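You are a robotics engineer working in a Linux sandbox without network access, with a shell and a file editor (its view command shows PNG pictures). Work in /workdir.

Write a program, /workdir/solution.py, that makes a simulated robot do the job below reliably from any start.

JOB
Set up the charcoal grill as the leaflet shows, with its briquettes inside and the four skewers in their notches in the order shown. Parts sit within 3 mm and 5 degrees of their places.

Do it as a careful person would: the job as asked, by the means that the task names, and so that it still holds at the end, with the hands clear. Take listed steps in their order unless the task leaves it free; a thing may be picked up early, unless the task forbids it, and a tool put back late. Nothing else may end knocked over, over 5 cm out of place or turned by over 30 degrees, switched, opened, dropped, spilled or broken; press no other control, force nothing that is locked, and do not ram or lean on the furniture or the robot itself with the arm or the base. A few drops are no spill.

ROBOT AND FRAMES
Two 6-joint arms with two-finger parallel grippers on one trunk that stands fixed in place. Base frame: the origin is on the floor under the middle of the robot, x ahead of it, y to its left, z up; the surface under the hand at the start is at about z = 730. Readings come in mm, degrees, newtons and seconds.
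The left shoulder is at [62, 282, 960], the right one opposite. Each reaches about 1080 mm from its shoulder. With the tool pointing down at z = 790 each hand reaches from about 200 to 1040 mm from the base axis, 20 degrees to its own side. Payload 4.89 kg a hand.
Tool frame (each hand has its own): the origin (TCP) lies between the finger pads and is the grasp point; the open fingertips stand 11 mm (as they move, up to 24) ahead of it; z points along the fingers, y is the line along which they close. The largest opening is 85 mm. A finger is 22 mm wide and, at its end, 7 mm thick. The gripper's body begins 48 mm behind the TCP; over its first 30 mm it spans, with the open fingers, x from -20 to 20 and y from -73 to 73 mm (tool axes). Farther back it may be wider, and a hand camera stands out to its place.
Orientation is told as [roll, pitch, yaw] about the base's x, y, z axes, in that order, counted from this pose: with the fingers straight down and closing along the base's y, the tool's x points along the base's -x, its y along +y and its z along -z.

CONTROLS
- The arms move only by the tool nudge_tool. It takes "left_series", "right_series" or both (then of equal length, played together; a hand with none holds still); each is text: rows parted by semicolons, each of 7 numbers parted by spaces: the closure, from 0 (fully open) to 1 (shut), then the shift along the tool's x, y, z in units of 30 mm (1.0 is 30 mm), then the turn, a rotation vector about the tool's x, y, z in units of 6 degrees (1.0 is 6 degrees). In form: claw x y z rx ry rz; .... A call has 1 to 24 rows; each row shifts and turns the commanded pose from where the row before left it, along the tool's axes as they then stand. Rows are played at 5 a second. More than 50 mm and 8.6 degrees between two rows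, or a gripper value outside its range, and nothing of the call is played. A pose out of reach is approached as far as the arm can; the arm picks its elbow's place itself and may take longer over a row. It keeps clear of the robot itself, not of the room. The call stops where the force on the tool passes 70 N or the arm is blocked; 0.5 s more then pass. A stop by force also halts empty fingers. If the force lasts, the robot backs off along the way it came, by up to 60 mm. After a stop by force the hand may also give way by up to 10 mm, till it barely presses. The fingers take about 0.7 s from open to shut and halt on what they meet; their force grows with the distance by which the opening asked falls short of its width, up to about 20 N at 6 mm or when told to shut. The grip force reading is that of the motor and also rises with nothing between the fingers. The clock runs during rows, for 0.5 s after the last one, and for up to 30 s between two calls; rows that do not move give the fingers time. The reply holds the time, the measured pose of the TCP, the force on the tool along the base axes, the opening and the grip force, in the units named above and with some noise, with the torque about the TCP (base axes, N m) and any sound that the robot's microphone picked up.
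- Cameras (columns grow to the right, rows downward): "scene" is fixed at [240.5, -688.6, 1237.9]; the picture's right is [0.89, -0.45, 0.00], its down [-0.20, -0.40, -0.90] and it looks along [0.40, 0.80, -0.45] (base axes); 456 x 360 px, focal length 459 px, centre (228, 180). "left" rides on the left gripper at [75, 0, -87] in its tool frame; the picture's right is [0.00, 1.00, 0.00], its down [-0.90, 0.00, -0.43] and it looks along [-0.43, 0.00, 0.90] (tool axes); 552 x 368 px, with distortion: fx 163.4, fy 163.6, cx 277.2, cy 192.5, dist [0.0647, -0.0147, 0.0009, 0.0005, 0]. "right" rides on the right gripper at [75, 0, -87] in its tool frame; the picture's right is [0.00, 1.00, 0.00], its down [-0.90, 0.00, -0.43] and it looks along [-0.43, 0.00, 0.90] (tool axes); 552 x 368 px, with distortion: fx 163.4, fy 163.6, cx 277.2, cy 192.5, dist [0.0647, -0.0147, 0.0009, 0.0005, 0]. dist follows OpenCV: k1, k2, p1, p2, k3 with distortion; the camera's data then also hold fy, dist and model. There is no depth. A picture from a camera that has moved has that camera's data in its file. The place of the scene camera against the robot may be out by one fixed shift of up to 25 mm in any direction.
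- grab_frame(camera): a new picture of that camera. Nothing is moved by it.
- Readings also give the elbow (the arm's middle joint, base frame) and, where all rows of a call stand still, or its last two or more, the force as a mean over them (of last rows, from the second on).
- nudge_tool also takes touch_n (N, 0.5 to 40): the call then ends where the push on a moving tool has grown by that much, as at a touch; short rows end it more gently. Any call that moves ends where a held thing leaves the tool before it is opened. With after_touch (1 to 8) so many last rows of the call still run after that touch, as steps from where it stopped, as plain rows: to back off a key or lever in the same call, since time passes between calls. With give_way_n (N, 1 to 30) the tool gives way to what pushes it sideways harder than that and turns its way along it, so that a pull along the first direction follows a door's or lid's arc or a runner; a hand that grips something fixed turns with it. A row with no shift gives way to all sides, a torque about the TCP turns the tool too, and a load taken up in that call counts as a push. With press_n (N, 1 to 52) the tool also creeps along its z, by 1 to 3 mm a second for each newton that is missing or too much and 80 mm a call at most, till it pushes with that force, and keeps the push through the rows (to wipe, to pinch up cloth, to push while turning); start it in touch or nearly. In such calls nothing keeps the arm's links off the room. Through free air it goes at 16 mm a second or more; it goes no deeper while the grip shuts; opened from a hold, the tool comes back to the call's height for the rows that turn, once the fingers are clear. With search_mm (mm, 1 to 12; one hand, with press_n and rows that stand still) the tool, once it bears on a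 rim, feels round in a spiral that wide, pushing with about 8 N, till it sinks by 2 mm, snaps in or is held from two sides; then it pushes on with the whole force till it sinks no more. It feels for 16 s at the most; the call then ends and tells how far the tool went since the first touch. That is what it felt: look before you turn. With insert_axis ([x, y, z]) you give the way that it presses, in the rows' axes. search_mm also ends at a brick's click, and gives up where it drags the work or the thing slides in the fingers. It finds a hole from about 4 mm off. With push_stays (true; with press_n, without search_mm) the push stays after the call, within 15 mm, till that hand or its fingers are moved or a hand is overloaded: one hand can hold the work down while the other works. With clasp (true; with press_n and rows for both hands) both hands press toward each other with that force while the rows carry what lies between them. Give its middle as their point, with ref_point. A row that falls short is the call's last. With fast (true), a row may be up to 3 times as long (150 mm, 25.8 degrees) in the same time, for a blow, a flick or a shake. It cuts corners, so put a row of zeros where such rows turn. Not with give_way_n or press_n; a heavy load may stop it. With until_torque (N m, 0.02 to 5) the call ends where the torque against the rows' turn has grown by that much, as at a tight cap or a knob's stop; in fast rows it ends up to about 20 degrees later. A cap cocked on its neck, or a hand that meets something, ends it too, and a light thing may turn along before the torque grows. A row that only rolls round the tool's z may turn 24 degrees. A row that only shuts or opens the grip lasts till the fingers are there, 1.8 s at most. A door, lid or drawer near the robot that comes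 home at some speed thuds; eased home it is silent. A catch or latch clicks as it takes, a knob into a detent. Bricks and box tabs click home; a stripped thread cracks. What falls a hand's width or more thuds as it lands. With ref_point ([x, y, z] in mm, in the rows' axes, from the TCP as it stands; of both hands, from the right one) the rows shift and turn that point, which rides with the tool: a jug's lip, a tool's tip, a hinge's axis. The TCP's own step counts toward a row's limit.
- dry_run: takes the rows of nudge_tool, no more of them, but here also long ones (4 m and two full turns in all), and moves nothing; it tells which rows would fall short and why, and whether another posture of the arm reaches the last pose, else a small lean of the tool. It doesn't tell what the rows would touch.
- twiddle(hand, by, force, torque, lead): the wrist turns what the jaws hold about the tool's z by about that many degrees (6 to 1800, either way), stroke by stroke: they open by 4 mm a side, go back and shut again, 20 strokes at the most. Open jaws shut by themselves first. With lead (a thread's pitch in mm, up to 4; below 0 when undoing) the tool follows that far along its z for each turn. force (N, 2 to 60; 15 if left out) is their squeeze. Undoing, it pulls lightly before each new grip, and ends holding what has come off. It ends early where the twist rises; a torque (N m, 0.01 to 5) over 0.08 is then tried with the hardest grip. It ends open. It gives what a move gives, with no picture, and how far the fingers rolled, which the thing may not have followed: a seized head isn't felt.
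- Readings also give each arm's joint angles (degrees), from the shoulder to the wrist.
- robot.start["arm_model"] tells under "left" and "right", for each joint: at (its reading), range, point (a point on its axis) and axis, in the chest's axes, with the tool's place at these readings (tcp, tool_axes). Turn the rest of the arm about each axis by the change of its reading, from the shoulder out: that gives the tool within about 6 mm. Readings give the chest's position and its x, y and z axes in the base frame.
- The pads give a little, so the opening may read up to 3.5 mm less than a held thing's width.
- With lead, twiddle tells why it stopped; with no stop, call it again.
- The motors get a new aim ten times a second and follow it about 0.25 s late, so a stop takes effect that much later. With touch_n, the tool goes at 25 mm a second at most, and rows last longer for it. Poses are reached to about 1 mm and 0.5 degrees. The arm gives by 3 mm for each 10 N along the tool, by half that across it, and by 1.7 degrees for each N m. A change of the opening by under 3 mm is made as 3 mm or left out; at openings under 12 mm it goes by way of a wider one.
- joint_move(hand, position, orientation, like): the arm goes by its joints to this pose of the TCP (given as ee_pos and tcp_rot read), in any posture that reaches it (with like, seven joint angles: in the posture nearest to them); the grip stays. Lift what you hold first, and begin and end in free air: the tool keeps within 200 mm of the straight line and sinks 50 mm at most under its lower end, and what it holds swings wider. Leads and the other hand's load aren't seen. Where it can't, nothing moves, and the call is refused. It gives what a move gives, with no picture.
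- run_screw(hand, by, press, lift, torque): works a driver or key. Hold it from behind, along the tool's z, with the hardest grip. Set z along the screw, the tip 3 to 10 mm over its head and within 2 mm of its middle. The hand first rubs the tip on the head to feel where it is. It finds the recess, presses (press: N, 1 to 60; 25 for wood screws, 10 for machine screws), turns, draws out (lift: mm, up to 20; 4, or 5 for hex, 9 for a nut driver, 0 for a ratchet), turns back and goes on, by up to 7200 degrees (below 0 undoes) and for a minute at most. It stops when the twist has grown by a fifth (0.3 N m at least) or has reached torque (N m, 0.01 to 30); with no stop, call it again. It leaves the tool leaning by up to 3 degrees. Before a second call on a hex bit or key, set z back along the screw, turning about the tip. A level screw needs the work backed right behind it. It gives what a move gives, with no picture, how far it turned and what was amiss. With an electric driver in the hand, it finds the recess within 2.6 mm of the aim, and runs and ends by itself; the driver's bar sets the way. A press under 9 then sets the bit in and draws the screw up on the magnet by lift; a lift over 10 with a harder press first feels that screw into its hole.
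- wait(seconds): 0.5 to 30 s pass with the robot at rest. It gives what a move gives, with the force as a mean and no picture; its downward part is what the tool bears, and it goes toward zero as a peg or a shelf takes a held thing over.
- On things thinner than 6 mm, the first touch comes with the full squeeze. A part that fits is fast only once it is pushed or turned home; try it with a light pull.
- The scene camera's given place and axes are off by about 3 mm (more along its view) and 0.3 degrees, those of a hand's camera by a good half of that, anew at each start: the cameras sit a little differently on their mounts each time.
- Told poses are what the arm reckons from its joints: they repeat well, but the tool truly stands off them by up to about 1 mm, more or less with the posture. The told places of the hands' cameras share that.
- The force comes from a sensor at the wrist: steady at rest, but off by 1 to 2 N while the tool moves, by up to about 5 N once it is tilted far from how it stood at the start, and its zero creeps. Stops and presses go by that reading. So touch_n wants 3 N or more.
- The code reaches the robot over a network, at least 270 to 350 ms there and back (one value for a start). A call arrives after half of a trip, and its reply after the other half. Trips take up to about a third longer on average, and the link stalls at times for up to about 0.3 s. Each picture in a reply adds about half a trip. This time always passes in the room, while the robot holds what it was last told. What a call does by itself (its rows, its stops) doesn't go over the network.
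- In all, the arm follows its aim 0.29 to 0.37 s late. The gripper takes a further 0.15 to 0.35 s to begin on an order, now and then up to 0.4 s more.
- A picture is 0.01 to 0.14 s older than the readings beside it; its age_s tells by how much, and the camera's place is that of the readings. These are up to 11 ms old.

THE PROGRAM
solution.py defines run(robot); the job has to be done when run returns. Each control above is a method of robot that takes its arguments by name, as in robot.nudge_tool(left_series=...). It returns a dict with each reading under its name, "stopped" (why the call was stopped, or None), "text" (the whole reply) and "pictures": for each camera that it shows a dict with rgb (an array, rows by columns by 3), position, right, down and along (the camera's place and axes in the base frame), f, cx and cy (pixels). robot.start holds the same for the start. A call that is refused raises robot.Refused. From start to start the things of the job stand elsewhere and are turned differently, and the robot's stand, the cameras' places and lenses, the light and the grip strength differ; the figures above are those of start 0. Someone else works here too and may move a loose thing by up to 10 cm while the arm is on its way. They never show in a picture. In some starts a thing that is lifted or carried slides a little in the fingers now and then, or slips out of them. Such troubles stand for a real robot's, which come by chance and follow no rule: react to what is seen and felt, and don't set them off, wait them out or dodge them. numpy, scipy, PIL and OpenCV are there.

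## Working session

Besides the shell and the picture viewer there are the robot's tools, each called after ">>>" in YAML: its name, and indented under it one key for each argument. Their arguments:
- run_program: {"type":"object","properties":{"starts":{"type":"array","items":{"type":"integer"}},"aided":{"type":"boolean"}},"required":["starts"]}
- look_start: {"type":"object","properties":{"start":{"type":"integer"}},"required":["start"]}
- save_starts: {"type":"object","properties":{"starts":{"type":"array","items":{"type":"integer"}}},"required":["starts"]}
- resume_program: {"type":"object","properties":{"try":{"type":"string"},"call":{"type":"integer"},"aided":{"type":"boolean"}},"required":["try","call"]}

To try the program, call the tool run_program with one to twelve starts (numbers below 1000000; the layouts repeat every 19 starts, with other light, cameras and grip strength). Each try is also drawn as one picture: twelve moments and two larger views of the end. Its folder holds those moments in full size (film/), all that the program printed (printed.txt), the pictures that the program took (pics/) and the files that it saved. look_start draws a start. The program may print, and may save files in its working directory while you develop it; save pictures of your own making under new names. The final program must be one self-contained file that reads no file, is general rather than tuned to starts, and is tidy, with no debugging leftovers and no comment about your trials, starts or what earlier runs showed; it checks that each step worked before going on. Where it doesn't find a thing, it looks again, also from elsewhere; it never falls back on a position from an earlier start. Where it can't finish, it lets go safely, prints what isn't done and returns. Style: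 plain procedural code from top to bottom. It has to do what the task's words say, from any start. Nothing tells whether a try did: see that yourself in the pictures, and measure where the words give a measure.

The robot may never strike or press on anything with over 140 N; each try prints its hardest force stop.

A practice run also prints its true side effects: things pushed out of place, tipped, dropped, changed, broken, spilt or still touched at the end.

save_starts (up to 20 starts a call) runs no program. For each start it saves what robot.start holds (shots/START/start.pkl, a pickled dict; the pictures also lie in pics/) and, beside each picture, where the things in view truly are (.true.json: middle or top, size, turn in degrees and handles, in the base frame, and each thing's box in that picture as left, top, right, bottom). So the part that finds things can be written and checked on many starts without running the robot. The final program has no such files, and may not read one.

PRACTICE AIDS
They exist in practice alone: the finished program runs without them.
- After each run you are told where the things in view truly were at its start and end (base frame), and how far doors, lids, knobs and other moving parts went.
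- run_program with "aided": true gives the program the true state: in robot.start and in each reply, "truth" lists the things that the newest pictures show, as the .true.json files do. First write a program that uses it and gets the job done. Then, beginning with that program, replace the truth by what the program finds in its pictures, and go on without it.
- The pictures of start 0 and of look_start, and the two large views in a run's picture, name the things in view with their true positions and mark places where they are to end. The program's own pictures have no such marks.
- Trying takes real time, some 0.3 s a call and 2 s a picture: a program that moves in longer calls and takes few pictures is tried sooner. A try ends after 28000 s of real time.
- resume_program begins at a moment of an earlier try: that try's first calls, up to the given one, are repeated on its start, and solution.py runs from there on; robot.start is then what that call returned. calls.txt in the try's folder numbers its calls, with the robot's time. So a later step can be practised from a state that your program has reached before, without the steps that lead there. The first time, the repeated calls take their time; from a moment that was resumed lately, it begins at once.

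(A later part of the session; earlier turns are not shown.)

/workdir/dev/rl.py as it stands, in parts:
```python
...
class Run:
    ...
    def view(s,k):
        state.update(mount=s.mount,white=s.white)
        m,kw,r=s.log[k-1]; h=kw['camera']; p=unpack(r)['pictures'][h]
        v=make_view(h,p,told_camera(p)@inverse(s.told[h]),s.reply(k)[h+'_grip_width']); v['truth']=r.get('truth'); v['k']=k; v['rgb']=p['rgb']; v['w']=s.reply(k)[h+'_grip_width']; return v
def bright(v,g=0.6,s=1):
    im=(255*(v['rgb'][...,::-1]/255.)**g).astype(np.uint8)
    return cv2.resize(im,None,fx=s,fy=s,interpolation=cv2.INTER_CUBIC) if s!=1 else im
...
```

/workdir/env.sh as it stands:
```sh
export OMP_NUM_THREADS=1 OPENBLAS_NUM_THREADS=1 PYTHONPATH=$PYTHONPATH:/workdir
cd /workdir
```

```bash
cd /workdir && sed -n 419,632p runs/026_start603/log.txt | cut -c1-190 | grep -v " look " | head -190
```

```text
[281 661s] ==== plan short wall [617.6 231.4 737.7 -0. -0. -91. ] left across 10 tilts 0 0 to [-100.1 0. 90. ] 2.9
[283 667s]   judge1 short wall d [1.1 -0.4 -0.1 -0. 0. 0.4] 0.87 0.93 ERR [1.7 0.2 -0.1] 0.4 tilt 0/0.0 
[285 669s]   judge1 short wall d [-0.1 0.1 -0.2 -0.1 0. -0.5] 0.97 0.90 ERR [1.7 0.4 -0.2] -0.1 tilt 0/0.1 
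[290 682s]  pick_up -> True
[291 682s]     fit short wall d [-0.5 0. -0.1 -0. 0. 0.1] 0.68 ERR [0.4 0.7 0.1] 0.1 tilt 0/0.3
[291 682s]     fit short wall d [-0.5 -0. -0.3 -0.1 -1.2 0.1] 0.87 ERR [-0.3 0.6 -0.2] 0.1 tilt 0/1.1
[291 682s]     fit short wall d [-4.7 -0.3 3.8 -0.1 0.8 -0.2] 0.83 ERR [-3.3 0.4 -3.1] -0.1 tilt 0/1.0
[291 682s]     fit short wall d [-2.8 -0.3 3.4 0. -1.4 -0.1] 0.56 ERR [-3.1 0.4 -11.4] -0.0 tilt 0/1.3
[291 682s]     fit short wall d [-5.4 -0.3 1.4 0. 1.1 -0.2] 0.46 ERR [-3.4 0.4 -21.6] -0.1 tilt 0/1.2
[291 682s]   HELD short wall False d [-0.5 0. -0.1 -0. 0. 0.1] w 10.0 F 34.7 nominal ERR [0.9 0.6 0.1] 0.1 tilt 0/0.3
[294 690s]    call left {'touch_n': 6} [617.6, 230.6, 803.0] F [-0.1, 0.5, 1.0] w 10.0 TOUCH 9 
[294 692s]  let go at [75.5 -112.2 8.3 -0.3 0. -178. ] F [-0.1, 0.5, 1.0]
[297 698s]  set_down -> None
[297 698s] ==== plan short wall [617.3 230.4 737.8 -0.1 0. -91.1] left across 10 tilts 0 0 to [-100.1 0. 90. ] 3.0
[299 701s]   judge1 short wall d [0. -0.2 -0.1 -0. -0. -0.5] 0.99 0.88 ERR [0.7 0.2 -0.3] -0.7 tilt 0/0.2 
[301 703s]   judge1 short wall d [0.1 -0.2 -0.1 -0.1 0.1 -0.3] 0.92 0.87 ERR [0.8 -0. -0.2] -1.0 tilt 0/0.2 
[306 715s]  pick_up -> True
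[307 715s]     fit short wall d [-0.2 0.1 -0. 0. 0. 0.1] 0.76 ERR [1.4 0. 0.5] -0.3 tilt 0/0.4
[307 715s]     fit short wall d [-1.3 -0. -1.1 -0. -0.7 0. ] 0.94 ERR [-0.2 -0.1 -0.6] -0.3 tilt 0/1.0
[307 715s]     fit short wall d [-1.4 -0.1 5.9 0. -0.6 0. ] 0.97 ERR [-0.2 -0.1 -0.6] -0.4 tilt 0/1.0
[307 715s]     fit short wall d [-3.3 -0.2 4.7 0. -0.5 -0.1] 0.83 ERR [-2.2 -0.2 -9.8] -0.5 tilt 0/0.9
[307 715s]     fit short wall d [-5.4 -0.2 4.1 -0.1 1.7 -0.1] 0.47 ERR [-2.4 -0.1 -18.5] -0.5 tilt 0/1.4
[307 715s]   HELD short wall False d [-0.2 0.1 -0. 0. 0. 0.1] w 10.0 F 34.7 nominal ERR [1.6 -0.1 0.5] -0.4 tilt 0/0.4
[310 723s]    call left {'touch_n': 6} [617.0, 231.2, 803.5] F [0.5, -0.4, 1.2] w 10.0 TOUCH 9 
[310 726s]  let go at [75.9 -111.6 8.8 -0.2 0. -178.4] F [0.5, -0.4, 1.2]
[313 732s]  set_down -> None
[313 732s] ==== plan short wall [616.8 230.3 737.8 -0.2 0.1 -92. ] left across 10 tilts 0 0 to [-100.1 0. 90. ] 3.0
[315 734s]   judge1 short wall d [-0.7 -0.4 -0.1 -0. 0. 0.2] 0.99 0.85 ERR [1.1 -0.3 -0.3] 0.2 tilt 0/0.3 
[317 737s]   judge1 short wall d [0.1 0. -0.4 -0.1 0. -0.4] 0.97 0.90 ERR [1.2 -0.3 -0.6] -0.2 tilt 0/0.3 
[322 749s]  pick_up -> True
[323 749s]     fit short wall d [-0.1 0.1 -0.2 0. 0.1 0.1] 0.88 ERR [0.7 -0.1 -0.7] -0.3 tilt 0/0.3
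[323 749s]     fit short wall d [-0.3 -0. -0.6 0. -0.9 0. ] 0.93 ERR [-0.2 -0.1 -1.1] -0.3 tilt 0/0.8
[323 749s]     fit short wall d [-1.1 -0.1 2.3 0. -1.6 -0.1] 0.82 ERR [-1.5 -0.2 -5.1] -0.5 tilt 0/1.5
[323 749s]     fit short wall d [-1.8 -0.2 6.4 0.1 -2.2 -0.1] 0.86 ERR [-2.7 -0.3 -9. ] -0.5 tilt 0/2.1
[323 749s]     fit short wall d [-5. -0.2 2.2 -0. 2.4 -0.1] 0.48 ERR [-1.8 -0.2 -21.4] -0.5 tilt 0/2.5
[323 749s]   HELD short wall True d [-0.1 0.1 -0.2 0. 0.1 0.1] w 10.0 F 34.9 nominal ERR [0.7 -0.1 -0.5] -0.4 tilt 0/0.2
[325 754s]     fit short wall d [-0.3 0.1 -0.1 0.1 0. 0. ] 0.97 ERR [-0.8 0.6 0. ] -0.3 tilt 5/5.1
[325 754s]     fit short wall d [-0.4 0.1 -0.3 0.1 0. 0. ] 0.98 ERR [-0.9 0.6 -0.2] -0.3 tilt 5/5.2
[325 754s]     fit short wall d [-1.5 0.1 3.7 0.1 -0.4 0. ] 0.87 ERR [-1.6 0.6 -3.1] -0.3 tilt 5/4.7
[325 754s]     fit short wall d [-2.8 0.1 6.8 0. -1.3 0.1] 0.83 ERR [-2.9 0.7 -8. ] -0.3 tilt 5/3.9
[325 754s]     fit short wall d [-7.2 -0. 2.3 0. 5.3 0. ] 0.59 ERR [-0.5 0.6 -20.8] -0.3 tilt 5/10.4
[325 754s]   HELD short wall True d [-0.3 0.1 -0.1 0.1 0. 0. ] w 10.0 F 34.5 nominal ERR [-0.5 0.6 0.1] -0.3 tilt 5/5.1
[325 754s]     fit base d [0.3 0.2 -0.4 0. 0. -0.1] 0.69 ERR [-0.2 0.4 0.2] -0.5 tilt 0/0.0
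[328 759s]     fit short wall d [-0.4 0. -0. 0.1 0.1 0. ] 0.86 ERR [-0.3 0.7 -0.8] 0.2 tilt 5/5.7
[328 759s]     fit short wall d [-0.6 0.1 0.9 0.1 0.5 0.1] 1.00 ERR [-0.3 0.7 0.1] 0.2 tilt 5/6.1
[328 759s]     fit short wall d [-1.6 0.1 4.8 0.1 -0.1 0. ] 0.85 ERR [-1. 0.7 -2.9] 0.2 tilt 5/5.5
[328 759s]     fit short wall d [3.1 0.1 7.9 0.1 -4.9 -0. ] 0.78 ERR [0.8 0.7 -8. ] 0.1 tilt 5/0.7
[328 759s]     fit short wall d [-1.9 -0. -3.8 0. 0.6 0. ] 0.60 ERR [1. 0.7 -27.4] 0.2 tilt 5/6.3
[328 759s]   HELD short wall True d [-0.4 0. -0. 0.1 0.1 0. ] w 10.0 F 34.8 nominal ERR [0. 0.7 -0.7] 0.1 tilt 5/5.6
[328 759s]     fit base d [-0.3 -0.2 -0.3 0.1 -0.1 0. ] 0.68 ERR [-0.6 0.1 0.3] -0.5 tilt 0/0.1
[331 767s]    call left {'touch_n': 5} [495.0, 63.1, 815.3] F [0.1, -0.1, 2.0] w 10.0 TOUCH 15 
[331 771s]  let go at [-99.6 -0.6 20.2 0.1 0.1 90.2] F [0.1, -0.1, 2.0]
[334 777s]  insert -> in
[335 777s]     fit base d [0.3 0.1 -0.1 0.1 -0.1 0.1] 0.67 ERR [-0.2 0.2 0.5] -0.4 tilt 0/0.1
[335 777s]   judge1 short wall d [1.8 0. 0.7 0.1 -1.3 -0. ] 1.00 0.95 ERR [0.2 0.1 0.4] -0.4 tilt 0/1.4 
[335 777s] ==== plan long wall [656.9 171.7 737.7 0.1 0.3 -90.2] left across 10 tilts 0 0 to [0. -50. 180.] 2.7
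[337 782s]   judge1 long wall d [1.3 0. -0.5 0. 0. -0.4] 0.98 0.88 ERR [0.6 1. -0.5] 0.4 tilt 0/0.0 
[339 785s]   judge1 long wall d [-0.3 -0.1 -0.8 0. 0.1 0.1] 0.97 0.88 ERR [0.4 0.9 -0.8] 0.5 tilt 0/0.1 
[344 795s]    call left {} [655.7, 170.0, 922.9] F [0.1, 0.1, 0.3] w 0.0 stopped in row 7 (left hand): the held thing left the tool; the commanded pose is now the measured one 
[344 797s]  let go at [16.4 -154. 127.8 -0. -0.1 -177.3] F [0.1, 0.1, 0.3]
[347 802s] !! TAKE STOCK long wall [655.6 170. 730. -0.1 0. -90.7]
[356 825s]     fit base d [-0.5 -0.3 -0.7 -0. -0.1 0.1] 0.65 ERR [-0.8 0. -0.1] -0.3 tilt 0/0.1
[356 825s]   judge4 rack d [0.4 0.1 -0.5 0.1 0. -0.2] 0.63 0.62 [656.9 170.6 729.5 0.1 0. -90.7]
[356 825s]   judge4 long wall d [1.7 7.9 -1.1 -0. 0.1 -0.6] 0.53 0.96 ERR [0.9 0.4 -1.1] 0.4 tilt 16/0.1 [704.4 170.2 736.9 -0. 0.1 -90.6]
[356 825s]   judge4 briquette d [0.1 0.8 0.5 0.1 0. -0.3] 0.69 0.78 ERR [-0.1 0.7 -0.3] -0.6 tilt 0/0.2 [501.7 162.1 772. 0.1 0.1 -93.6]
[356 825s]   judge4 briquette d [-0.2 0.1 -0.3 -0. -0. 0.7] 0.72 0.80 ERR [0.3 0.9 -1. ] 0.4 tilt 0/0.1 [502.9 193.7 771.3 0. 0.1 -92.6]
[356 825s]   judge4 briquette d [0.7 -0.5 -0.1 -0. 0. 0.1] 0.65 0.72 ERR [0.7 0.6 -0.9] -0.2 tilt 0/0.1 [498.6 130.3 771.4 -0. 0.1 -93.2]
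[356 825s]   judge4 briquette d [-0.9 -0.7 0.4 -0. 0. 0.1] 0.64 0.81 ERR [-0.2 -1.2 -0.2] -0.2 tilt 60/0.1 [505.2 223.8 772.1 -0. -0.1 86.8]
[356 825s]   judge4 briquette d [-1.2 -0.1 0.2 -0. 0. -0. ] 0.80 0.70 ERR [1.1 0.4 -0.7] 0.7 tilt 0/0.1 [497.3 100.9 771.6 -0. 0.1 -93.3]
[356 825s]  locate long wall [655.6 170. 730. -0.1 0. -90.7] 
[356 825s]   judge4 long wall d [0.9 5.4 1. 0.9 -3.7 0.5] 0.49 0.94 ERR [0.4 -7.4 4.3] 0.0 tilt 44/29.5 [655.5 171. 746.9 -29.5 0.1 -91. ]
[356 825s]   judge4 long wall d [-5.3 -1.1 3.6 1.8 4.7 1.8] 0.30 0.78 ERR [11.9 -14.4 4.7] -1.9 tilt 44/28.9 [649.4 162.3 749.3 -28.5 5.1 -92.9]
[356 825s]   judge4 long wall d [-0.9 0. -4.2 -1.1 1.2 0.2] 0.47 0.72 ERR [0.9 5.4 7.7] 0.4 tilt 16/9.4 [704.9 170.3 745.1 -9.4 0.3 -90.6]
[356 825s]   judge4 long wall d [-1. -0.9 0.3 -0.3 0.9 -1. ] 0.57 0.63 ERR [1.3 25.1 23.9] 0.4 tilt 16/40.5 [730.3 169.4 780.8 40.5 -0.1 -90.6]
[356 825s]   judge4 long wall d [0.9 0.7 4.8 -3. -3.3 -0.3] 0.35 0.82 ERR [8.3 -15. 10.3] 0.1 tilt 44/28.6 [651.9 163.1 755.5 -28.6 0.2 -90.9]
[356 825s]   judge4 long wall d [1.8 0. 1.7 -0.1 0.1 0.1] 0.51 0.42 ERR [11.2 17.3 -5.2] 0.2 tilt 16/13.3 [729.8 160.8 737.3 13.1 2.3 -90.8]
[356 825s]   judge4 long wall d [-1.1 -1.7 -0. -0. -0.1 -3.9] 0.27 0.74 ERR [1.6 -10.5 3. ] -6.1 tilt 44/0.1 [666.4 170.6 738. -0. -0.1 -97.1]
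[356 825s]   judge4 long wall d [0.2 -5.7 -0.1 -0.2 -0. 1.6] 0.30 0.62 ERR [14.9 -16.4 2.8] 0.4 tilt 44/0.2 [660.3 156.3 737.9 -0.2 -0. -90.6]
[356 825s]   judge4 long wall d [-0.1 3.1 -0.7 -0.5 0.1 -0. ] 0.62 0.73 ERR [0.9 9.9 -0.6] 0.3 tilt 16/0.6 [713.6 170. 737.3 -0.5 0.1 -90.7]
[356 825s]   judge4 long wall d [0.7 -1. -0. 0. 0.1 -0.1] 0.42 0.00 ERR [-18.4 124.2 14.3] -2.4 tilt 44/0.0 [551.9 160. 749.3 0. -0. 86.6]
[356 825s]   judge4 long wall d [-1. 1. -0. -0.1 -0.1 -0. ] 0.41 0.00 ERR [18. -124.2 14.2] -2.4 tilt 44/0.1 [551.9 160.3 749.3 -0. 0. -93.4]
[356 825s]  LOCATED long wall 0.76 [730.3 169.4 780.8 40.5 -0.1 -90.6] ERR [1.3 25.1 23.9] 0.4 tilt 16/40.5
[356 825s]   judge4 long wall d [1.5 1.6 -0.1 0. 0. -1.5] 0.71 0.98 ERR [0.8 -5.9 -0.1] -0.5 tilt 16/0.0 [698.1 170.4 737.9 0. 0. -91.5]
[356 825s] !! STOCK -> long wall [730.3 169.4 780.8 40.5 -0.1 -90.6] ERR [1.3 25.1 23.9] 0.4 tilt 16/40.5
[356 825s] ==== plan long wall [730.3 169.4 780.8 40.5 -0.1 -90.6] left across 10 tilts 40 0 to [0. -50. 180.] 9.1
[359 846s]   judge1 long wall d [4.2 -0.1 0.7 0.3 -0.1 -0.1] 0.77 0.81 ERR [5.5 25. 24.4] 0.3 tilt 16/40.8 
[361 848s]   judge1 long wall d [1.3 1.7 -1.4 -0. 0.1 0. ] 0.65 0.77 ERR [6.8 26.4 22.8] 0.3 tilt 16/40.5 
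[367 861s] !! TAKE STOCK long wall [731.9 163.9 780.9 40.5 -0.1 -90.7]
[376 886s]   judge4 rack d [-0.1 -0.3 -0.3 0. -0.1 0.1] 0.73 0.57 [656.7 170.7 729.7 0. -0.1 -90.6]
[376 886s]   judge4 long wall d [-0.1 2.6 -0.1 -0. -0. 1.6] 0.20 0.97 ERR [0.6 -3.3 -0.1] 1.1 tilt 16/0.0 [700.7 170.4 737.9 -0. -0. -89.9]
[376 886s]  locate long wall [731.9 163.9 780.9 40.5 -0.1 -90.7] 
[376 886s]   judge4 long wall d [0. 2.2 -1.4 0.9 0.6 -0. ] 0.50 0.35 ERR [0.8 22. -9. ] 0.4 tilt 16/20.7 [740.1 169.8 739.6 20.7 -0.1 -90.6]
[376 886s]   judge4 long wall d [-1.6 -2.4 -0.1 -1.6 1.5 0.1] 0.38 0.39 ERR [2.3 20.1 -9.5] -2.4 tilt 16/22.1 [738.6 163.7 739.4 21.6 -5. -93.4]
[376 886s]   judge4 long wall d [3.4 -0.7 -3.1 -1.1 -4.4 -0.7] 0.43 0.36 ERR [6.5 20.9 -9.9] -0.1 tilt 16/20.3 [739. 164.7 737.9 20.3 1.4 -91.1]
[376 886s]   judge4 long wall d [3.9 1.9 2.6 1. 0.4 -0.4] 0.40 0.34 ERR [-16.5 22. -5.6] 0.3 tilt 16/21.2 [739.4 187.1 743.1 21.2 -0. -90.7]
[376 886s]   judge4 long wall d [-1. -3.4 -1. -3.2 2. 0.1] 0.49 0.39 ERR [-8.1 19.1 -8.1] 0.9 tilt 16/16.3 [734.4 178.4 736.9 16.3 -1. -90.1]
[376 886s]   judge4 long wall d [3.4 -1.7 1. -1. -3.9 -0. ] 0.42 0.43 ERR [-2.4 21.1 -4.3] 3.1 tilt 16/24.3 [738.8 177.8 745.8 23.5 6.4 -87.9]
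[376 886s]   judge4 long wall d [0.5 -0.6 -0.1 -0.1 -0. 0.2] 0.38 0.30 ERR [0.9 21.2 -0.1] 0.3 tilt 16/0.1 [725.1 169.9 737.9 -0.1 -0. -90.7]
[376 886s]   judge4 long wall d [-0.9 -2.4 -0. 0.1 0. 3.9] 0.34 0.31 ERR [3.3 20.7 -0.1] 0.8 tilt 16/0.1 [724.8 167.6 738. 0.1 -0. -90.2]
[376 886s]   judge4 long wall d [0.9 -1.1 -0. 0. 0. -1.3] 0.33 0.31 ERR [7.3 20.7 -0.1] 0.8 tilt 16/0.0 [724.7 163.6 738. 0. 0. -90.2]
[376 886s]  LOCATED long wall 0.61 [734.4 178.4 736.9 16.3 -1. -90.1] ERR [-8.1 19.1 -8.1] 0.9 tilt 16/16.3
[376 886s]   judge4 long wall d [1.6 1.9 -0.3 -0. -0. 0.9] 0.28 0.94 ERR [2.2 -4. -0.3] 0.4 tilt 16/0.0 [699.9 168.8 737.7 -0. -0. -90.6]
[376 886s]  locate long wall [698.1 170.4 737.9 0. 0. -91.5] 
[376 886s]   judge4 long wall d [3.3 0.5 -2.8 -2.4 -3.3 -2.2] 0.57 0.87 ERR [0.5 -1. -3. ] 0.4 tilt 44/50.3 [647.1 170.8 746.5 -50.3 0. -90.6]
[376 886s]   judge4 long wall d [0.4 0.3 0.3 -0. -0.9 0.2] 0.44 0.95 ERR [0.4 1.7 13.3] 0.3 tilt 44/33.5 [666.5 170.7 751. -33.5 -0.1 -90.7]
[376 886s]   judge4 long wall d [-0.7 -0.7 -2.1 -1.9 1.6 0.1] 0.43 0.94 ERR [0.4 4.9 15.3] 0.2 tilt 44/24.9 [673.1 170.8 750.1 -24.9 0.3 -90.8]
[376 886s]   judge4 long wall d [-2.5 6.5 -5.4 1.6 5.6 0.9] 0.79 0.97 ERR [0.4 1.2 0.9] 0.3 tilt 44/44.5 [654. 170.9 744.8 -44.5 -0. -90.7]
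[376 886s]   judge4 long wall d [2.4 6. -0.4 -1.2 -2.4 0.6] 0.65 0.97 ERR [0.5 0.7 9.6] 0.4 tilt 44/48.3 [658.5 170.7 752.6 -48.3 -0. -90.6]
[376 886s]   judge4 long wall d [1. -0.3 0.7 -0.4 -1.6 -0.2] 0.40 0.88 ERR [-9.7 4.4 17.5] 0.3 tilt 44/23.0 [674.4 180.8 752.2 -23. 0.1 -90.7]
[376 886s]   judge4 long wall d [1.7 0.5 -0. -0. 0. 2.2] 0.30 0.75 ERR [1.1 -1.7 3. ] 1.6 tilt 44/0.0 [675.3 169.9 738. -0. 0. -89.4]
[376 886s]   judge4 long wall d [0.4 4.9 0.2 -0. -0. 0. ] 0.29 0.90 ERR [0.9 13.3 3.2] -0.3 tilt 44/0.0 [690.3 169.8 738.2 -0. -0. -91.3]
[376 886s]   judge4 long wall d [0.9 1.9 0.2 -0. 0. -1. ] 0.31 0.90 ERR [0.9 13.2 3.2] -0.2 tilt 44/0.0 [690.1 169.9 738.2 -0. 0. -91.2]
[376 886s]  LOCATED long wall 1.08 [654. 170.9 744.8 -44.5 -0. -90.7] ERR [0.4 1.2 0.9] 0.3 tilt 44/44.5
[388 936s]   judge4 rack d [0. -0.1 -0.4 0.1 -0.1 -0.1] 0.80 0.76 [656.6 170.7 729.6 0.1 -0.1 -90.6]
[388 936s]   judge4 long wall d [0.1 -0. 0. 0. 0. -0. ] 0.83 0.97 ERR [0.5 1.2 0.9] 0.3 tilt 44/44.4 [654. 170.8 744.8 -44.4 -0. -90.7]
[388 936s]  locate long wall [734.4 178.4 736.9 16.3 -1. -90.1] 
[388 936s]   judge4 long wall d [-2.5 0.2 0.5 0.3 -2.8 -0.8] 0.49 0.43 ERR [0.6 19.4 -8.8] -0.2 tilt 16/17.5 [735.7 170.2 737.1 17.5 0.8 -91.2]
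[388 936s]   judge4 long wall d [0.8 0.6 -2.8 0.4 2.8 -0.1] 0.52 0.42 ERR [2.1 19.7 -10.5] 0.2 tilt 16/19.7 [737.8 168.4 736.9 19.7 -0. -90.8]
[388 936s]   judge4 long wall d [3.8 0.5 -1. 0.6 -3.9 0.4] 0.51 0.44 ERR [0.6 19.7 -8.7] 0.8 tilt 16/19.9 [737.4 171.2 738.6 19.8 1.7 -90.2]
[388 936s]   judge4 long wall d [-5.6 -0.6 -1.6 -0.3 4.3 0.6] 0.43 0.45 ERR [-5.5 19.8 -4.7] -0.8 tilt 16/19.3 [735.7 173. 741.5 18.8 -4.5 -91.8]
[388 936s]   judge4 long wall d [1.6 -0.1 -0.7 -0.4 -1.4 -0.5] 0.45 0.39 ERR [16.7 19.4 -9.5] 0.0 tilt 16/18.3 [736.1 154.1 736.7 18.3 0.6 -91. ]
[388 936s]   judge4 long wall d [0.9 -7.8 -0.9 -5.8 -0.6 0.3] 0.71 0.61 ERR [1.2 12. -4.2] 0.2 tilt 16/3.9 [718.6 169.7 734.7 3.9 0.2 -90.8]
[388 936s]   judge4 long wall d [-2.2 -3.4 0.2 -0.1 -0.2 -1.5] 0.41 0.44 ERR [2.6 18. 0.2] -0.1 tilt 16/0.2 [721.9 167.9 738.2 -0.1 -0.2 -91.1]
[388 936s]   judge4 long wall d [2.8 -2.7 0.2 -0.1 -0.2 0.5] 0.38 0.44 ERR [1.8 18.1 0.2] -0.2 tilt 16/0.2 [722. 168.7 738.2 -0.1 -0.2 -91.2]
[388 936s]   judge4 long wall d [3. -2.9 0.2 -0.1 -0.2 -1.9] 0.40 0.44 ERR [2. 18.2 0.2] -0.2 tilt 16/0.2 [722.1 168.5 738.2 -0.1 -0.2 -91.2]
[388 936s]  LOCATED long wall 0.89 [718.6 169.7 734.7 3.9 0.2 -90.8] ERR [1.2 12. -4.2] 0.2 tilt 16/3.9
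[388 936s] !! STOCK -> long wall [718.6 169.7 734.7 3.9 0.2 -90.8] ERR [1.2 12. -4.2] 0.2 tilt 16/3.9
[388 936s]  pick_up -> False
[388 936s] ==== plan shallot [429.4 -55.3 758.7 0. -0.1 21.3] left across 23 tilts 0 0 to [490. 450. 742.1 0. 0. 90. ] RELAY 2.6
[390 971s]   judge1 shallot d [-0.3 -0.3 -0.2 0. -0. 0.1] 0.84 0.73 ERR [-0.9 -0.4 -0.2] 0.4 tilt 23/0.0 
[392 974s]   judge1 shallot d [0.7 0.4 -0.3 0. -0.1 0. ] 0.93 0.71 ERR [-0.2 0. -0.3] 0.4 tilt 23/0.1 
[397 986s]  pick_up -> True
[398 986s]     fit shallot d [0.7 -0.1 0. 0. 0.1 0.1] 0.79 ERR [-0.3 -0.7 -1.1] -0.5 tilt 23/0.3
[398 986s]     fit shallot d [1.2 -0.1 -0.5 0. 0.4 0.1] 0.70 ERR [0.2 -0.7 -1.6] -0.5 tilt 23/0.5
[398 986s]     fit shallot d [2.7 -0.1 3.6 0. -2.3 0.1] 0.73 ERR [1.5 -0.8 -4.5] -0.5 tilt 23/2.1
[398 986s]     fit shallot d [-1.5 -0.2 0.3 0. -0.4 0. ] 0.61 ERR [-2.6 -0.9 -15.8] -0.6 tilt 23/0.3
[398 986s]     fit shallot d [-2. -0. -0.2 0. 5. 0. ] 0.57 ERR [-0.9 -0.7 -24.5] -0.6 tilt 23/5.2
[398 986s]   HELD shallot True d [0.7 -0.1 0. 0. 0.1 0.1] w 22.0 F 12.4 nominal ERR [-1.1 -0.6 -1.1] -0.6 tilt 23/0.2
[401 997s]    call left {'touch_n': 6} [491.9, 450.2, 757.4] F [-0.6, 0.2, 0.5] w 22.0 TOUCH 11 
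[401 1000s]  let go at [287.8 25.5 10.7 -0.4 -0.1 3.2] F [-0.6, 0.2, 0.5]
[404 1007s]  set_down -> None
[404 1007s] ==== plan DRAG RELAY long wall [718.6 169.7 734.7 3.9 0.2 -90.8] left [716.3 169.6 829.2 0. 0. -90.8] [17.4 -17.9]
[408 1038s]    call left {'touch_n': 5} [716.9, 169.8, 830.8] F [-1.2, 0.0, 1.3] w 0.0 TOUCH 16 
[409 1044s] !! FELL SHORT
[411 1048s] !! TAKE STOCK long wall [736.1 151.8 734.7 3.9 0.2 -90.8]
[422 1079s]   judge4 rack d [0.1 -0.1 -0.5 0.1 0. 0. ] 0.78 0.71 [656.5 170.6 729.5 0.1 0. -90.6]
[422 1079s]   judge4 long wall d [-0.1 -0. -0.1 -0.1 -0. 0. ] 0.76 0.98 ERR [0.3 1.3 0.8] 0.3 tilt 45/44.6 [653.9 170.9 744.7 -44.6 -0. -90.7]
[422 1079s]  locate long wall [736.1 151.8 734.7 3.9 0.2 -90.8] 
[422 1079s]   judge4 long wall d [0.5 0.2 -1.9 0.6 -3.6 -0.3] 0.48 0.49 ERR [6.6 16.4 -7.7] -0.1 tilt 16/13.6 [730.9 163.2 735.3 13.6 0.4 -91.1]
[422 1079s]   judge4 long wall d [0.4 -0.7 -0. -1.4 1.5 -1.3] 0.51 0.47 ERR [-1.8 17.6 -7.5] 0.1 tilt 16/14.9 [732.9 171.3 736.5 14.9 -0. -90.9]
[422 1079s]   judge4 long wall d [-1.3 3. 0.7 2. 2.6 -0. ] 0.50 0.47 ERR [-9.8 16.9 -6.5] 0.2 tilt 16/13.0 [730.9 179.3 736.4 13. -0.3 -90.8]
[422 1079s]   judge4 long wall d [-5.4 0.6 0.9 -0.7 3.3 0.3] 0.43 0.49 ERR [1.2 18.2 -3.9] -0.8 tilt 16/16.3 [733.1 166. 740.7 15.9 -3.4 -91.8]
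[422 1079s]   judge4 long wall d [-2.4 1.6 -0.7 0.7 -0.4 -0.1] 0.48 0.52 ERR [-1.8 17.1 -4.9] 1.8 tilt 16/16.7 [732.3 175.1 739.6 15.9 5.1 -89.2]
[422 1079s]   judge4 long wall d [1.5 0.9 -0. 0.3 -0.9 -0.2] 0.51 0.44 ERR [-15.3 17.1 -9.1] 0.3 tilt 16/16.0 [733.8 184.9 735.3 16. -0.1 -90.7]
[422 1079s]   judge4 long wall d [-0.9 0. -0.1 -0.2 0.1 -0.9] 0.34 0.44 ERR [7.6 17.6 -0. ] 0.1 tilt 16/0.2 [722.3 162.2 737.9 -0.2 0.1 -90.9]
[422 1079s]   judge4 long wall d [2.1 -1.3 -0. -0.1 0.1 -0.8] 0.37 0.45 ERR [-0.9 17.6 -0. ] 0.2 tilt 16/0.2 [722.5 170.7 738. -0.1 0.1 -90.8]
[422 1079s]   judge4 long wall d [-0.8 -6.5 -0.4 -0. 0.1 -0.3] 0.37 0.60 ERR [-11. 9.7 -0.4] -0.6 tilt 16/0.1 [715. 180.8 737.6 -0. 0.1 -91.6]
[422 1079s]  LOCATED long wall 0.65 [732.9 171.3 736.5 14.9 -0. -90.9] ERR [-1.8 17.6 -7.5] 0.1 tilt 16/14.9
[434 1125s]   judge4 rack d [-0.1 0.1 -0.5 0.1 -0.1 0.1] 0.82 0.77 [656.6 170.7 729.5 0.1 -0.1 -90.5]
[434 1125s]   judge4 long wall d [-0.1 0.1 -0.1 -0.1 -0.1 0.1] 0.87 0.97 ERR [0.2 1.4 0.8] 0.4 tilt 45/44.6 [653.9 171. 744.6 -44.6 -0. -90.6]
[434 1125s]  locate long wall [732.9 171.3 736.5 14.9 -0. -90.9] 
[434 1125s]   judge4 long wall d [1.7 0.1 0.1 -0.6 -2.7 -0.8] 0.53 0.44 ERR [-0.6 18.6 -7.1] 0.4 tilt 16/17.4 [735.2 171.6 738.4 17.3 2.1 -90.6]
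[434 1125s]   judge4 long wall d [-2.4 -2.7 -2.2 -2. -2.7 -0.4] 0.52 0.46 ERR [0.3 17.3 -9.1] 0.3 tilt 16/16.3 [733.9 169.4 735.5 16.3 0. -90.7]
[434 1125s]   judge4 long wall d [-0.8 -0.6 -3.4 -0.4 3.2 0.2] 0.45 0.40 ERR [-8.1 18.8 -10.5] 0.3 tilt 16/19.8 [738.2 177.6 736.5 19.8 -0.1 -90.7]
[434 1125s]   judge4 long wall d [-1.1 -3.2 0.2 -2.4 2.2 0.1] 0.46 0.47 ERR [-0.2 17.4 -8.1] -0.2 tilt 16/17.1 [734.3 169. 736.9 17.1 -1.1 -91.2]
[434 1125s]   judge4 long wall d [0.8 -3. -0.4 -2.6 -1.4 -0. ] 0.70 0.60 ERR [-0.5 11.2 -4.7] 0.3 tilt 16/4.1 [719. 170.3 734.2 4.1 0. -90.7]
[434 1125s]   judge4 long wall d [-2.3 1.2 -2.2 -0.5 2.2 0.2] 0.41 0.38 ERR [-18.2 19.9 -6.6] -0.2 tilt 16/18.8 [737.6 186.6 739.4 18.8 -1.7 -91.2]
[434 1125s]   judge4 long wall d [1.5 -2.4 0.2 -0.1 -0.3 -2. ] 0.41 0.44 ERR [0.6 17.1 0.3] -0.0 tilt 16/0.3 [722. 168.8 738.2 -0.1 -0.3 -91. ]
[434 1125s]   judge4 long wall d [-4.8 -2.8 0.2 -0.1 -0.3 -1.5] 0.37 0.44 ERR [-0.6 17. 0.3] -0.0 tilt 16/0.3 [722. 170.1 738.2 -0.1 -0.3 -91. ]
[434 1125s]   judge4 long wall d [-3.9 -3.5 0.2 -0.1 -0.3 0.9] 0.37 0.41 ERR [-13.6 17.1 0.3] -0.0 tilt 16/0.3 [722.2 183.2 738.2 -0.1 -0.3 -91. ]
[434 1125s]  LOCATED long wall 0.88 [719. 170.3 734.2 4.1 0. -90.7] ERR [-0.5 11.2 -4.7] 0.3 tilt 16/4.1
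[434 1125s] !! STOCK -> long wall [719. 170.3 734.2 4.1 0. -90.7] ERR [-0.5 11.2 -4.7] 0.3 tilt 16/4.1
[434 1125s] ==== plan DRAG RELAY long wall [719. 170.3 734.2 4.1 0. -90.7] left [716.5 170.3 828.7 0. 0. -90.7] [17.5 -17.9]
[438 1168s]    call left {'touch_n': 5} [716.1, 170.9, 831.1] F [-0.6, 0.1, 1.3] w 0.0 TOUCH 16 
[439 1174s] !! FELL SHORT
```

```bash
cd /workdir && . ./env.sh && cat src/e_tumble.py && cat dev/stock.py dev/lab.py dev/chain.py | head -90
```

```text
# ---------------------------------------------------------------- searching for a part that has fallen

HUNT_REACH = 330


@cache
def outlines(name):
    """For viewing directions all round a part: 48 points a step along its edges, the 48 themselves, 24 on its faces."""
    model, random = KINDS[name], np.random.default_rng(0)
    heights, angles = np.linspace(-0.995, 0.995, 200), 2.39996 * np.arange(200)
    sides = np.c_[np.sqrt(1 - heights ** 2) * np.cos(angles), np.sqrt(1 - heights ** 2) * np.sin(angles), heights]
    solids, seen = placed(pose(*-model['middle']), model['solids']), []
    for eye in 280 * sides:
        points, directions, _ = visible_edges(solids, eye, 0.006)
        rays = unit(random.uniform(-1, 1, (1500, 3)) * np.ptp(model['corners'], axis=0) / 2 - eye)
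        depths = first_hit(solids, eye, rays)
        faces = (eye + rays * np.minimum(depths, 999)[:, None])[np.isfinite(depths)]
        kept = np.linspace(0, len(points) - 1, 48).astype(int)
        seen.append(np.vstack([points[kept] + directions[kept], points[kept], np.resize(faces, (24, 3))]))
    return np.float32(sides), np.float32(seen)


def skin_of(name, frame):
    """Points all over a part at a pose, as balls without size."""
    points = carried(frame @ pose(*KINDS[name]['middle']), outlines(name)[1][::9, 48:].reshape(-1, 3))
    return np.c_[points, np.zeros(len(points))]


def evidence(name, view, others):
    """What a view shows beyond the other things: the distance to an edge of each direction, colour, and depth."""
    eye, tones, shape = view['camera'][:3, 3], view['tones'][::2, ::2], view['free'].shape
    rays = view['rays'].reshape(-1, 3) @ view['camera'][:3, :3].T
    depth, explained = np.full(tones.shape[:2], 9999.0), np.full(tones.shape[:2], likeness(KINDS[name], np.zeros(3)))
    for thing in others:
        reach = first_hit(solids_of([thing]), eye, rays).reshape(depth.shape)
        explained = np.where(reach < depth, likeness(KINDS[thing['name']], tones), explained)
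        depth = np.minimum(depth, reach)
    colour = likeness(KINDS[name], tones) * (1.4 - 0.9 * explained) - 0.4
    dx, dy = (cv2.Sobel(view['image'], cv2.CV_32F, *order) * 4 / (1.5 + view['grain']) for order in ((1, 0), (0, 1)))
    edges = cv2.Canny(np.int16(dx), np.int16(dy), 20, 36, L2gradient=True) * (view['free'] > 0.99)
    across = np.arctan2(2 * (dx * dy).sum(2), (dx * dx - dy * dy).sum(2)) / 2
    known = pixels_of(view, visible_edges(solids_of(others), eye, 0.005)[0])
    bare = np.ones(shape, np.uint8)
    bare[tuple(np.clip(np.rint(known[:, ::-1]).astype(int), 0, np.subtract(shape, 1)).T)] = 0
    edges *= cv2.erode(bare, np.ones((3, 3)))
    distances = [cv2.distanceTransform(np.uint8((edges == 0) | (np.abs(np.cos(across - along)) > 0.3)), cv2.DIST_L2, 3)
                 for along in np.arange(12) * np.pi / 12]
    return {'view': view, 'distances': np.array(distances), 'colour': np.float32(colour),
            'depth': np.float32(depth * (view['free'][::2, ::2] > 0.9))}


def agreement(name, middles, turns, evidences, blur):
    """How well the part explains the evidence, for many places of its middle and turns (matrices) at once."""
    sides, seen = outlines(name)
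    total = np.zeros(len(middles))
    for each in evidences:
        camera, (rows, columns) = each['view']['camera'], each['view']['free'].shape
        side = (np.einsum('nji,nj->ni', turns, camera[:3, 3] - middles) @ sides.T).argmax(1)
        points = (seen[side] @ np.float32(turns.transpose(0, 2, 1) @ camera[:3, :3])
                  + np.float32(carried(inverse(camera), middles))[:, None])
        pixels = project(each['view']['lens'], points)
        along = pixels[:, :48] - pixels[:, 48:96]
        direction = np.rint(np.arctan2(along[..., 1], along[..., 0]) * 12 / np.pi).astype(int) % 12
        x, y = np.moveaxis(np.clip(pixels[:, 48:] + 0.5, 0, [columns - 1, rows - 1]).astype(int), 2, 0)
        shown = np.linalg.norm(points[:, 48:], axis=2) < each['depth'][y // 2, x // 2] + 5
        on_edge = np.exp(-0.5 * (each['distances'][direction, y[:, :48], x[:, :48]] / blur) ** 2)
        in_colour = each['colour'][y[:, 48:] // 2, x[:, 48:] // 2]
        total += ((on_edge - 0.15) * shown[:, :48]).mean(1) + 0.6 * (in_colour * shown[:, 48:]).mean(1)
    return total / len(evidences)


def height_map(things, centre):
    y, x = np.mgrid[-HUNT_REACH:HUNT_REACH:CELL, -HUNT_REACH:HUNT_REACH:CELL]
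    rays = unit(np.c_[x.ravel(), y.ravel(), np.full(x.size, -1e5)])
    depths = first_hit(solids_of(things), np.r_[centre, TABLE + 1e5], rays)
    return cv2.erode(np.float32(TABLE + np.maximum(1e5 - depths, 0)).reshape(x.shape), np.ones((3, 3)))


def hunt(name, views, centre, others):
    """Poses in which the part may lie or lean near the centre, the likeliest first: random ones, bettered in steps."""
    model, random = KINDS[name], np.random.default_rng(0)
    others = neighbours(others, pose(*centre), 400)
    evidences, heights = [evidence(name, view, others) for view in views], height_map(others, centre)
    skin = random.permutation(outlines(name)[1][:, 48:].reshape(-1, 3))[:120]

    def rate(middles, turns, blur):
        points = skin @ np.float32(turns.transpose(0, 2, 1))
        on_map = points[..., :2] + np.float32(middles[:, None, :2] - centre + HUNT_REACH)
        cells = np.clip(on_map / CELL + 0.5, 0, len(heights) - 1).astype(int)
        lowest = (heights[cells[..., 1], cells[..., 0]] - points[..., 2]).max(1)
        middles[:, 2] = np.maximum(middles[:, 2], lowest)
        return agreement(name, middles, turns, evidences, blur) - (middles[:, 2] - lowest) / 150

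    def turned(vectors):
        return Rotation.from_rotvec(vectors, degrees=True).as_matrix()

    count = 60000
    middles = np.c_[centre + random.normal(0, 65, (count, 2)), np.zeros(count)]
    turns = (turned(random.normal(0, random.choice([0, 8, 25], (count, 1)), (count, 3)))
             @ turned(random.uniform(0, [0, 0, 360], (count, 3)))
             @ random.choice([rest[:3, :3] for rest in model['rests']], count))
    scores = np.concatenate([rate(*batch, 6) for batch in zip(np.split(middles, 12), np.split(turns, 12))])
    girths = np.hypot(*[np.roll(np.ptp(skin, axis=0), k) for k in (1, 2)])
    for kept, blur, step, rounds in ((3000, 5, 7, 10), (1000, 3, 4, 25), (300, 2, 2, 40), (80, 1.2, 1, 60)):
        best = np.argsort(-scores)[:kept]
        middles, turns = middles[best], turns[best]
        scores = rate(middles, turns, blur)
        for _ in range(rounds):
            steps = random.normal(0, step, (kept, 6)) * (random.random((kept, 6)) < 0.5)
            new_middles, new_turns = middles + steps[:, :3], turns @ turned(steps[:, 3:] * 80 / girths)
            new_scores = rate(new_middles, new_turns, blur)
            better = new_scores > scores
            middles[better], turns[better], scores[better] = new_middles[better], new_turns[better], new_scores[better]
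    frames = np.tile(np.eye(4), (len(scores), 1, 1))
    frames[:, :3, :3], frames[:, :3, 3] = turns, middles
    return frames[np.argsort(-scores)] @ pose(*-model['middle'])
from dev.rl import *
def cases(run):
    r=Run(run); S=r.d['states']
    for i,s in enumerate(S):
        if s['tag']=='stock':
            e=next((x for x in S[i+1:] if x['tag']=='stocked'),None)
            if e: yield r,s,e
def load(r,s,e):
    V=[r.view(k) for k in r.looks if s['k']<k<=e['k']]
    state.update(pickle.loads(s['state'])); return state['things'][s['index']],V,pickle.loads(e['state'])['things']
def find_case(run,k):
    return next(c for c in cases(run) if c[2]['k']==k)
def show(V,name,f,scale=2,n=4):
    out=[]
    for v in V[:n]:
        im=overlay(v,[(name,f)],scale,crop=False); c=(project(v['lens'],carried(inverse(v['camera']),middle_of(name,f)))*scale).astype(int)
        im=cv2.copyMakeBorder(im,200,200,200,200,0); c=np.clip(c,0,[552*scale,368*scale]); out.append(im[c[1]+50:c[1]+350,c[0]:c[0]+400])
    return out
if __name__=='__main__':
    rows=[]
    for a in sys.argv[1:]:
        run,k=a.split(':'); r,s,e=find_case(run,int(k)); t,V,after=load(r,s,e); o=show(V,t['name'],after[s['index']]['pose']); o+=[o[0]*0]*(4-len(o)); rows.append(np.hstack(o))
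    cv2.imwrite('tmp/m.png',np.vstack(rows))
import sys, glob, time, os
sys.path[:0]=['/workdir','/workdir/dev']
from data import *
from mont import mont
for f in sorted(glob.glob('/workdir/src/[a-y]_*.py')): exec(compile(open(f).read(),f,'exec'))
np.set_printoptions(precision=2,suppress=True,linewidth=160)
NAMES={'grill base':'base','ash pan':'pan','fire grate':'grate','charcoal briquette':'briquette','long clay wall':'long wall','short clay wall':'short wall','notched rail':'rail','tomato skewer':'tomato','shallot skewer':'shallot','garlic skewer':'garlic','chilli skewer':'pepper'}
def tpose(t):
    n=NAMES.get(t['name'],t['name']); x,y,z=t['centre']
    if n in('tomato','shallot','garlic','pepper'): return n,pose(x,y,z,t['yaw']+90)
    return n,pose(x,y,t['foot_top_z'][0],t['yaw'])
def overlay(view,items,scale=2,g=0.7,crop=True,mask=False):
    im=cv2.resize((255*(np.clip(view['image'],0,255)[...,::-1]/255.)**g).astype(np.uint8),None,fx=scale,fy=scale,interpolation=cv2.INTER_CUBIC); Q=[]
    for k,(n,f) in enumerate(items):
        tc=inverse(view['camera'])@f; P,_,_=visible_edges(KINDS[n]['solids'] if isinstance(n,str) else n,inverse(tc)[:3,3],0.012/scale*2)
        q=np.round((project(view['lens'],carried(tc,P))+.5)*scale-.5).astype(int); ok=(q[:,0]>=0)&(q[:,0]<im.shape[1])&(q[:,1]>=0)&(q[:,1]<im.shape[0])
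        im[q[ok,1],q[ok,0]]=[(0,255,0),(255,0,255),(0,255,255),(255,255,0)][k%4]; Q.append(q[ok])
    if mask:
        m=cv2.resize(view['free'],im.shape[1::-1])>0.5; im[m^cv2.erode(m.astype(np.uint8),np.ones((3,3))).astype(bool)]=(0,0,255)
    if crop and Q and len(np.vstack(Q)):
        Q=np.vstack(Q); lo=np.maximum(Q.min(0)-20,0); hi=Q.max(0)+20; im=im[lo[1]:hi[1],lo[0]:hi[0]]
    return im
def survey_views(L,calib=True):
    d=load_survey(L); state.update(mount={h:CAMERA_MOUNT for h in SIDE},white={}); info={}
    mk=lambda e:dict(make_view(e['hand'],e['pic'],e['H'],85),tag=e['tag'])
    for h in SIDE:
        V=[mk(e) for e in d['log'] if e['hand']==h]
        state['white'][h]=np.median([v['table'][1:] for v in V],0)
        if calib: state['mount'][h],info[h]=calibrate_camera(V[1:])
    d['views']=[mk(e) for e in d['log']]; d['info']=info; return d
"""Plans the recovery of random fallen poses, without the robot."""
from dev.rl import *
def settled(name,rng,centre,others,R0=None):
    H=height_map(others,centre); sk=np.vstack([outlines(name)[1][::4,48:].reshape(-1,3)[::6],KINDS[name]['corners']-KINDS[name]['middle']])
    def z(xy,R):
        p=sk@R.T; c=np.clip((p[:,:2]+xy-centre+HUNT_REACH)/CELL+.5,0,len(H)-1).astype(int); return (H[c[:,1],c[:,0]]-p[:,2]).max()
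    xy=centre.copy(); R=(Rotation.from_euler('z',rng.normal(0,25)+yaw_of(the('rack')['pose']),degrees=True)*Rotation.from_rotvec(rng.normal(0,[50,15,0]),degrees=True)).as_matrix()
    R=R if R0 is None else R0; h=z(xy,R)
    for i in range(2500):
        s=(2.5 if i<1800 else .6); x2=xy+rng.normal(0,s,2)*(rng.random()<.6); R2=Rotation.from_rotvec(rng.normal(0,s,3)*(rng.random(3)<.6),degrees=True).as_matrix()@R; h2=z(x2,R2)
        if h2<h-0.12*np.linalg.norm(x2-xy)-1e-3: xy,R,h=x2,R2,h2
    f=np.eye(4); f[:3,:3]=R; f[:3,3]=*xy,h; return most_alike(name,f@pose(*-KINDS[name]['middle']),np.eye(4))
def chain(t):
    s=''
    for k in range(9):
        try: p=next_move(t['name'])
        except Trouble: return s+' STUCK'
        e=p['thing']
        if 'pull' in p:
            s+=' DRAG%s'%p['pull'][:2,3].round().astype(int); settle(e,settled(e['name'],np.random.default_rng(0),middle_of(e['name'],p['pull']@e['pose'])[:2],others_than(e,the('leaflet')),e['pose'][:3,:3]),True); continue
        s+=' %s%s/%.0f:%.0f>%.0f'%('' if e is t else '('+e['name'][:2]+')',p['across'],tilt_of(p['target']),tilt_of(e['pose']@p['take']),tilt_of(p['target']@p['hold']))
        settle(e,p['target'],True); e['place']=p['place']
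        if e['name']=='rail' and p['place'] is None and 30<tilt_of(e['pose'])<50: settle(e,resting('rail',e['pose']@pose(roll=-np.sign(e['pose'][2,1])*42)),True)
        if p['place'] is not None and e is t: return s+' OK'
    return s+' LOOP'
def case(name,seed):
    rng=np.random.default_rng(seed); run='019_start%d'%rng.choice([312,314,316,317,318,323]); d=pickle.load(open('runs/%s/log.pkl'%run,'rb'))
    S=[s for s in d['states'] if s['tag']=='move' and s['name']==name]; state.update(pickle.loads(S[0]['state'])); 
    t=rng.choice([e for e in state['things'] if e['name']==name and e['place'] is None]); a=rng.random()**2
    c=(1-a)*t['pose'][:2,3]+a*the('base')['pose'][:2,3]+rng.normal(0,22,2)
    settle(t,settled(name,rng,c,others_than(t,the('leaflet'))),True); t['fallen']=True; return t
if __name__=='__main__':
    name=sys.argv[1]
    for seed in range(int(sys.argv[2]),int(sys.argv[3])):
        t=case(name,seed); t0=time.time(); rel=inverse(the('base')['pose'])@t['pose']
        print(seed,middle_of(name,rel).round().astype(int),np.degrees(np.arcsin(t['pose'][2,:3])).round().astype(int),chain(t),'%.0fs'%(time.time()-t0),flush=True)
```

```bash
cd /workdir && . ./env.sh && python - <<'E'
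from dev.rl import *
R=Run('026_start603')
ks=[k for k in R.looks if 347<k<=356]+[k for k in R.looks if 367<k<=376]
print(ks)
ims=[bright(R.view(k),0.7)[:300,76:476] for k in ks]
cv2.imwrite('tmp/m.png',np.vstack([np.hstack(ims[:4]),np.hstack(ims[4:8])]))
E
```

```text
[350, 352, 354, 356, 370, 372, 374, 376]
```

View /workdir/tmp/m.png

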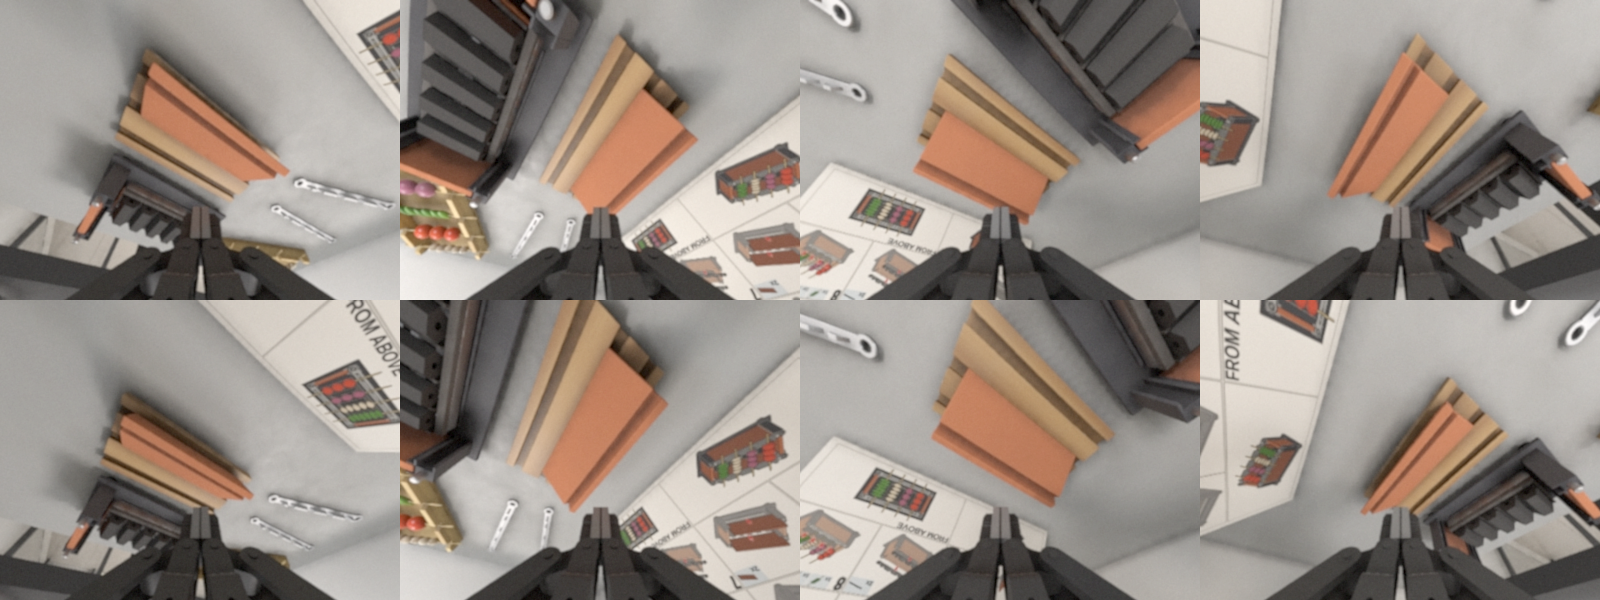

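```bash
cd /workdir && for d in runs/0*; do [ -f $d/log.txt ] || continue; grep -q INJECT $d/log.txt && inj=I || inj=N; n=$(grep -c "pick_up -> True" $d/log.txt); s=$(awk '/==== plan/{cur=$5" "$6} /left the tool/{printf "%s,", cur}' $d/log.txt | sed 's/ \[[^,]*//g'); t=$(grep -c TROUBLE $d/log.txt); [ $inj = N ] && echo "${d#runs/} $n T$t $s"; done | awk '$1>="010"' | awk '{print}' | column -c 200 | head -70
```

```text
bash: column: command not found
```

```bash
cd /workdir && for d in runs/0*; do [ -f $d/log.txt ] || continue; grep -q INJECT $d/log.txt && inj=I || inj=N; n=$(grep -c "pick_up -> True" $d/log.txt); s=$(awk '/==== plan/{cur=$5} /left the tool/{printf "%s,", cur}' $d/log.txt); t=$(grep -c TROUBLE $d/log.txt); echo "${d#runs/} $inj $n T$t $s"; done | awk '$1>="008" && ($5!="" || $2=="N")' | sed 's/_start/:/' | paste - - - - | cut -c1-200
```

```text
008:20 N 13 T0 	008:22 N 20 T0 ,	008:24 N 1 T0 ,	008:26 N 15 T0 
008:29 N 12 T0 	008:32 N 1 T0 	008:34 N 14 T0 	008:36 N 17 T0 
009:200 N 3 T0 ,	009:201 N 11 T0 ,,,	009:202 N 19 T0 	009:203 N 16 T0 
009:204 N 20 T0 	009:205 N 19 T0 	009:206 N 17 T0 	009:207 N 18 T0 
009:208 N 18 T0 	009:209 N 21 T0 	009:210 N 18 T0 	009:211 N 13 T0 ,
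015:202 N 0 T0 	015:204 N 0 T0 	015:206 N 0 T0 	015:208 N 0 T0 ,
015:209 N 0 T0 	015:210 N 0 T0 	016:206 N 0 T0 ,,,	016:208 N 0 T0 
016:210 N 0 T0 ,,,,	017:202 N 0 T0 	017:206 N 0 T0 	017:210 N 0 T0 
018:300 N 0 T0 	018:301 I 21 T0 briquette,	018:303 N 0 T0 	018:304 I 24 T6 briquette,rail,rail,
018:306 I 19 T1 pepper,	018:307 N 0 T0 	018:308 I 23 T1 briquette,	018:309 I 61 T6 briquette,
018:310 I 18 T1 pepper,	018:311 I 21 T0 briquette,pepper,	019:313 I 23 T1 grate,briquette,rail,	019:317 I 20 T0 briquette,rail,
019:320 I 23 T1 pan,short,	019:321 I 22 T3 briquette,	019:322 I 19 T1 short,	019:323 I 23 T0 rail,
020:322 N 2 T0 	021:400 I 15 T0 pan,	021:404 I 15 T0 briquette,short,	021:405 I 16 T0 briquette,
021:406 I 16 T0 pan,briquette,	021:410 I 15 T0 grate,	022:412 I 23 T0 garlic,	022:413 I 21 T1 briquette,
022:418 I 22 T0 briquette,short,	022:422 I 20 T0 rail,garlic,	023:500 I 21 T0 garlic,garlic,pepper,	023:503 I 21 T0 garlic,garlic,garlic,garlic,pepper,
023:504 I 22 T0 briquette,	023:506 I 18 T0 rail,	023:507 I 21 T0 briquette,garlic,garlic,pepper,	023:508 I 26 T0 briquette,short,
023:511 I 18 T0 garlic,	026:603 N 14 T1 grate,briquette,long,	026:604 N 19 T0 	026:606 N 19 T0 rail,
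026:611 N 19 T0 rail,			
```

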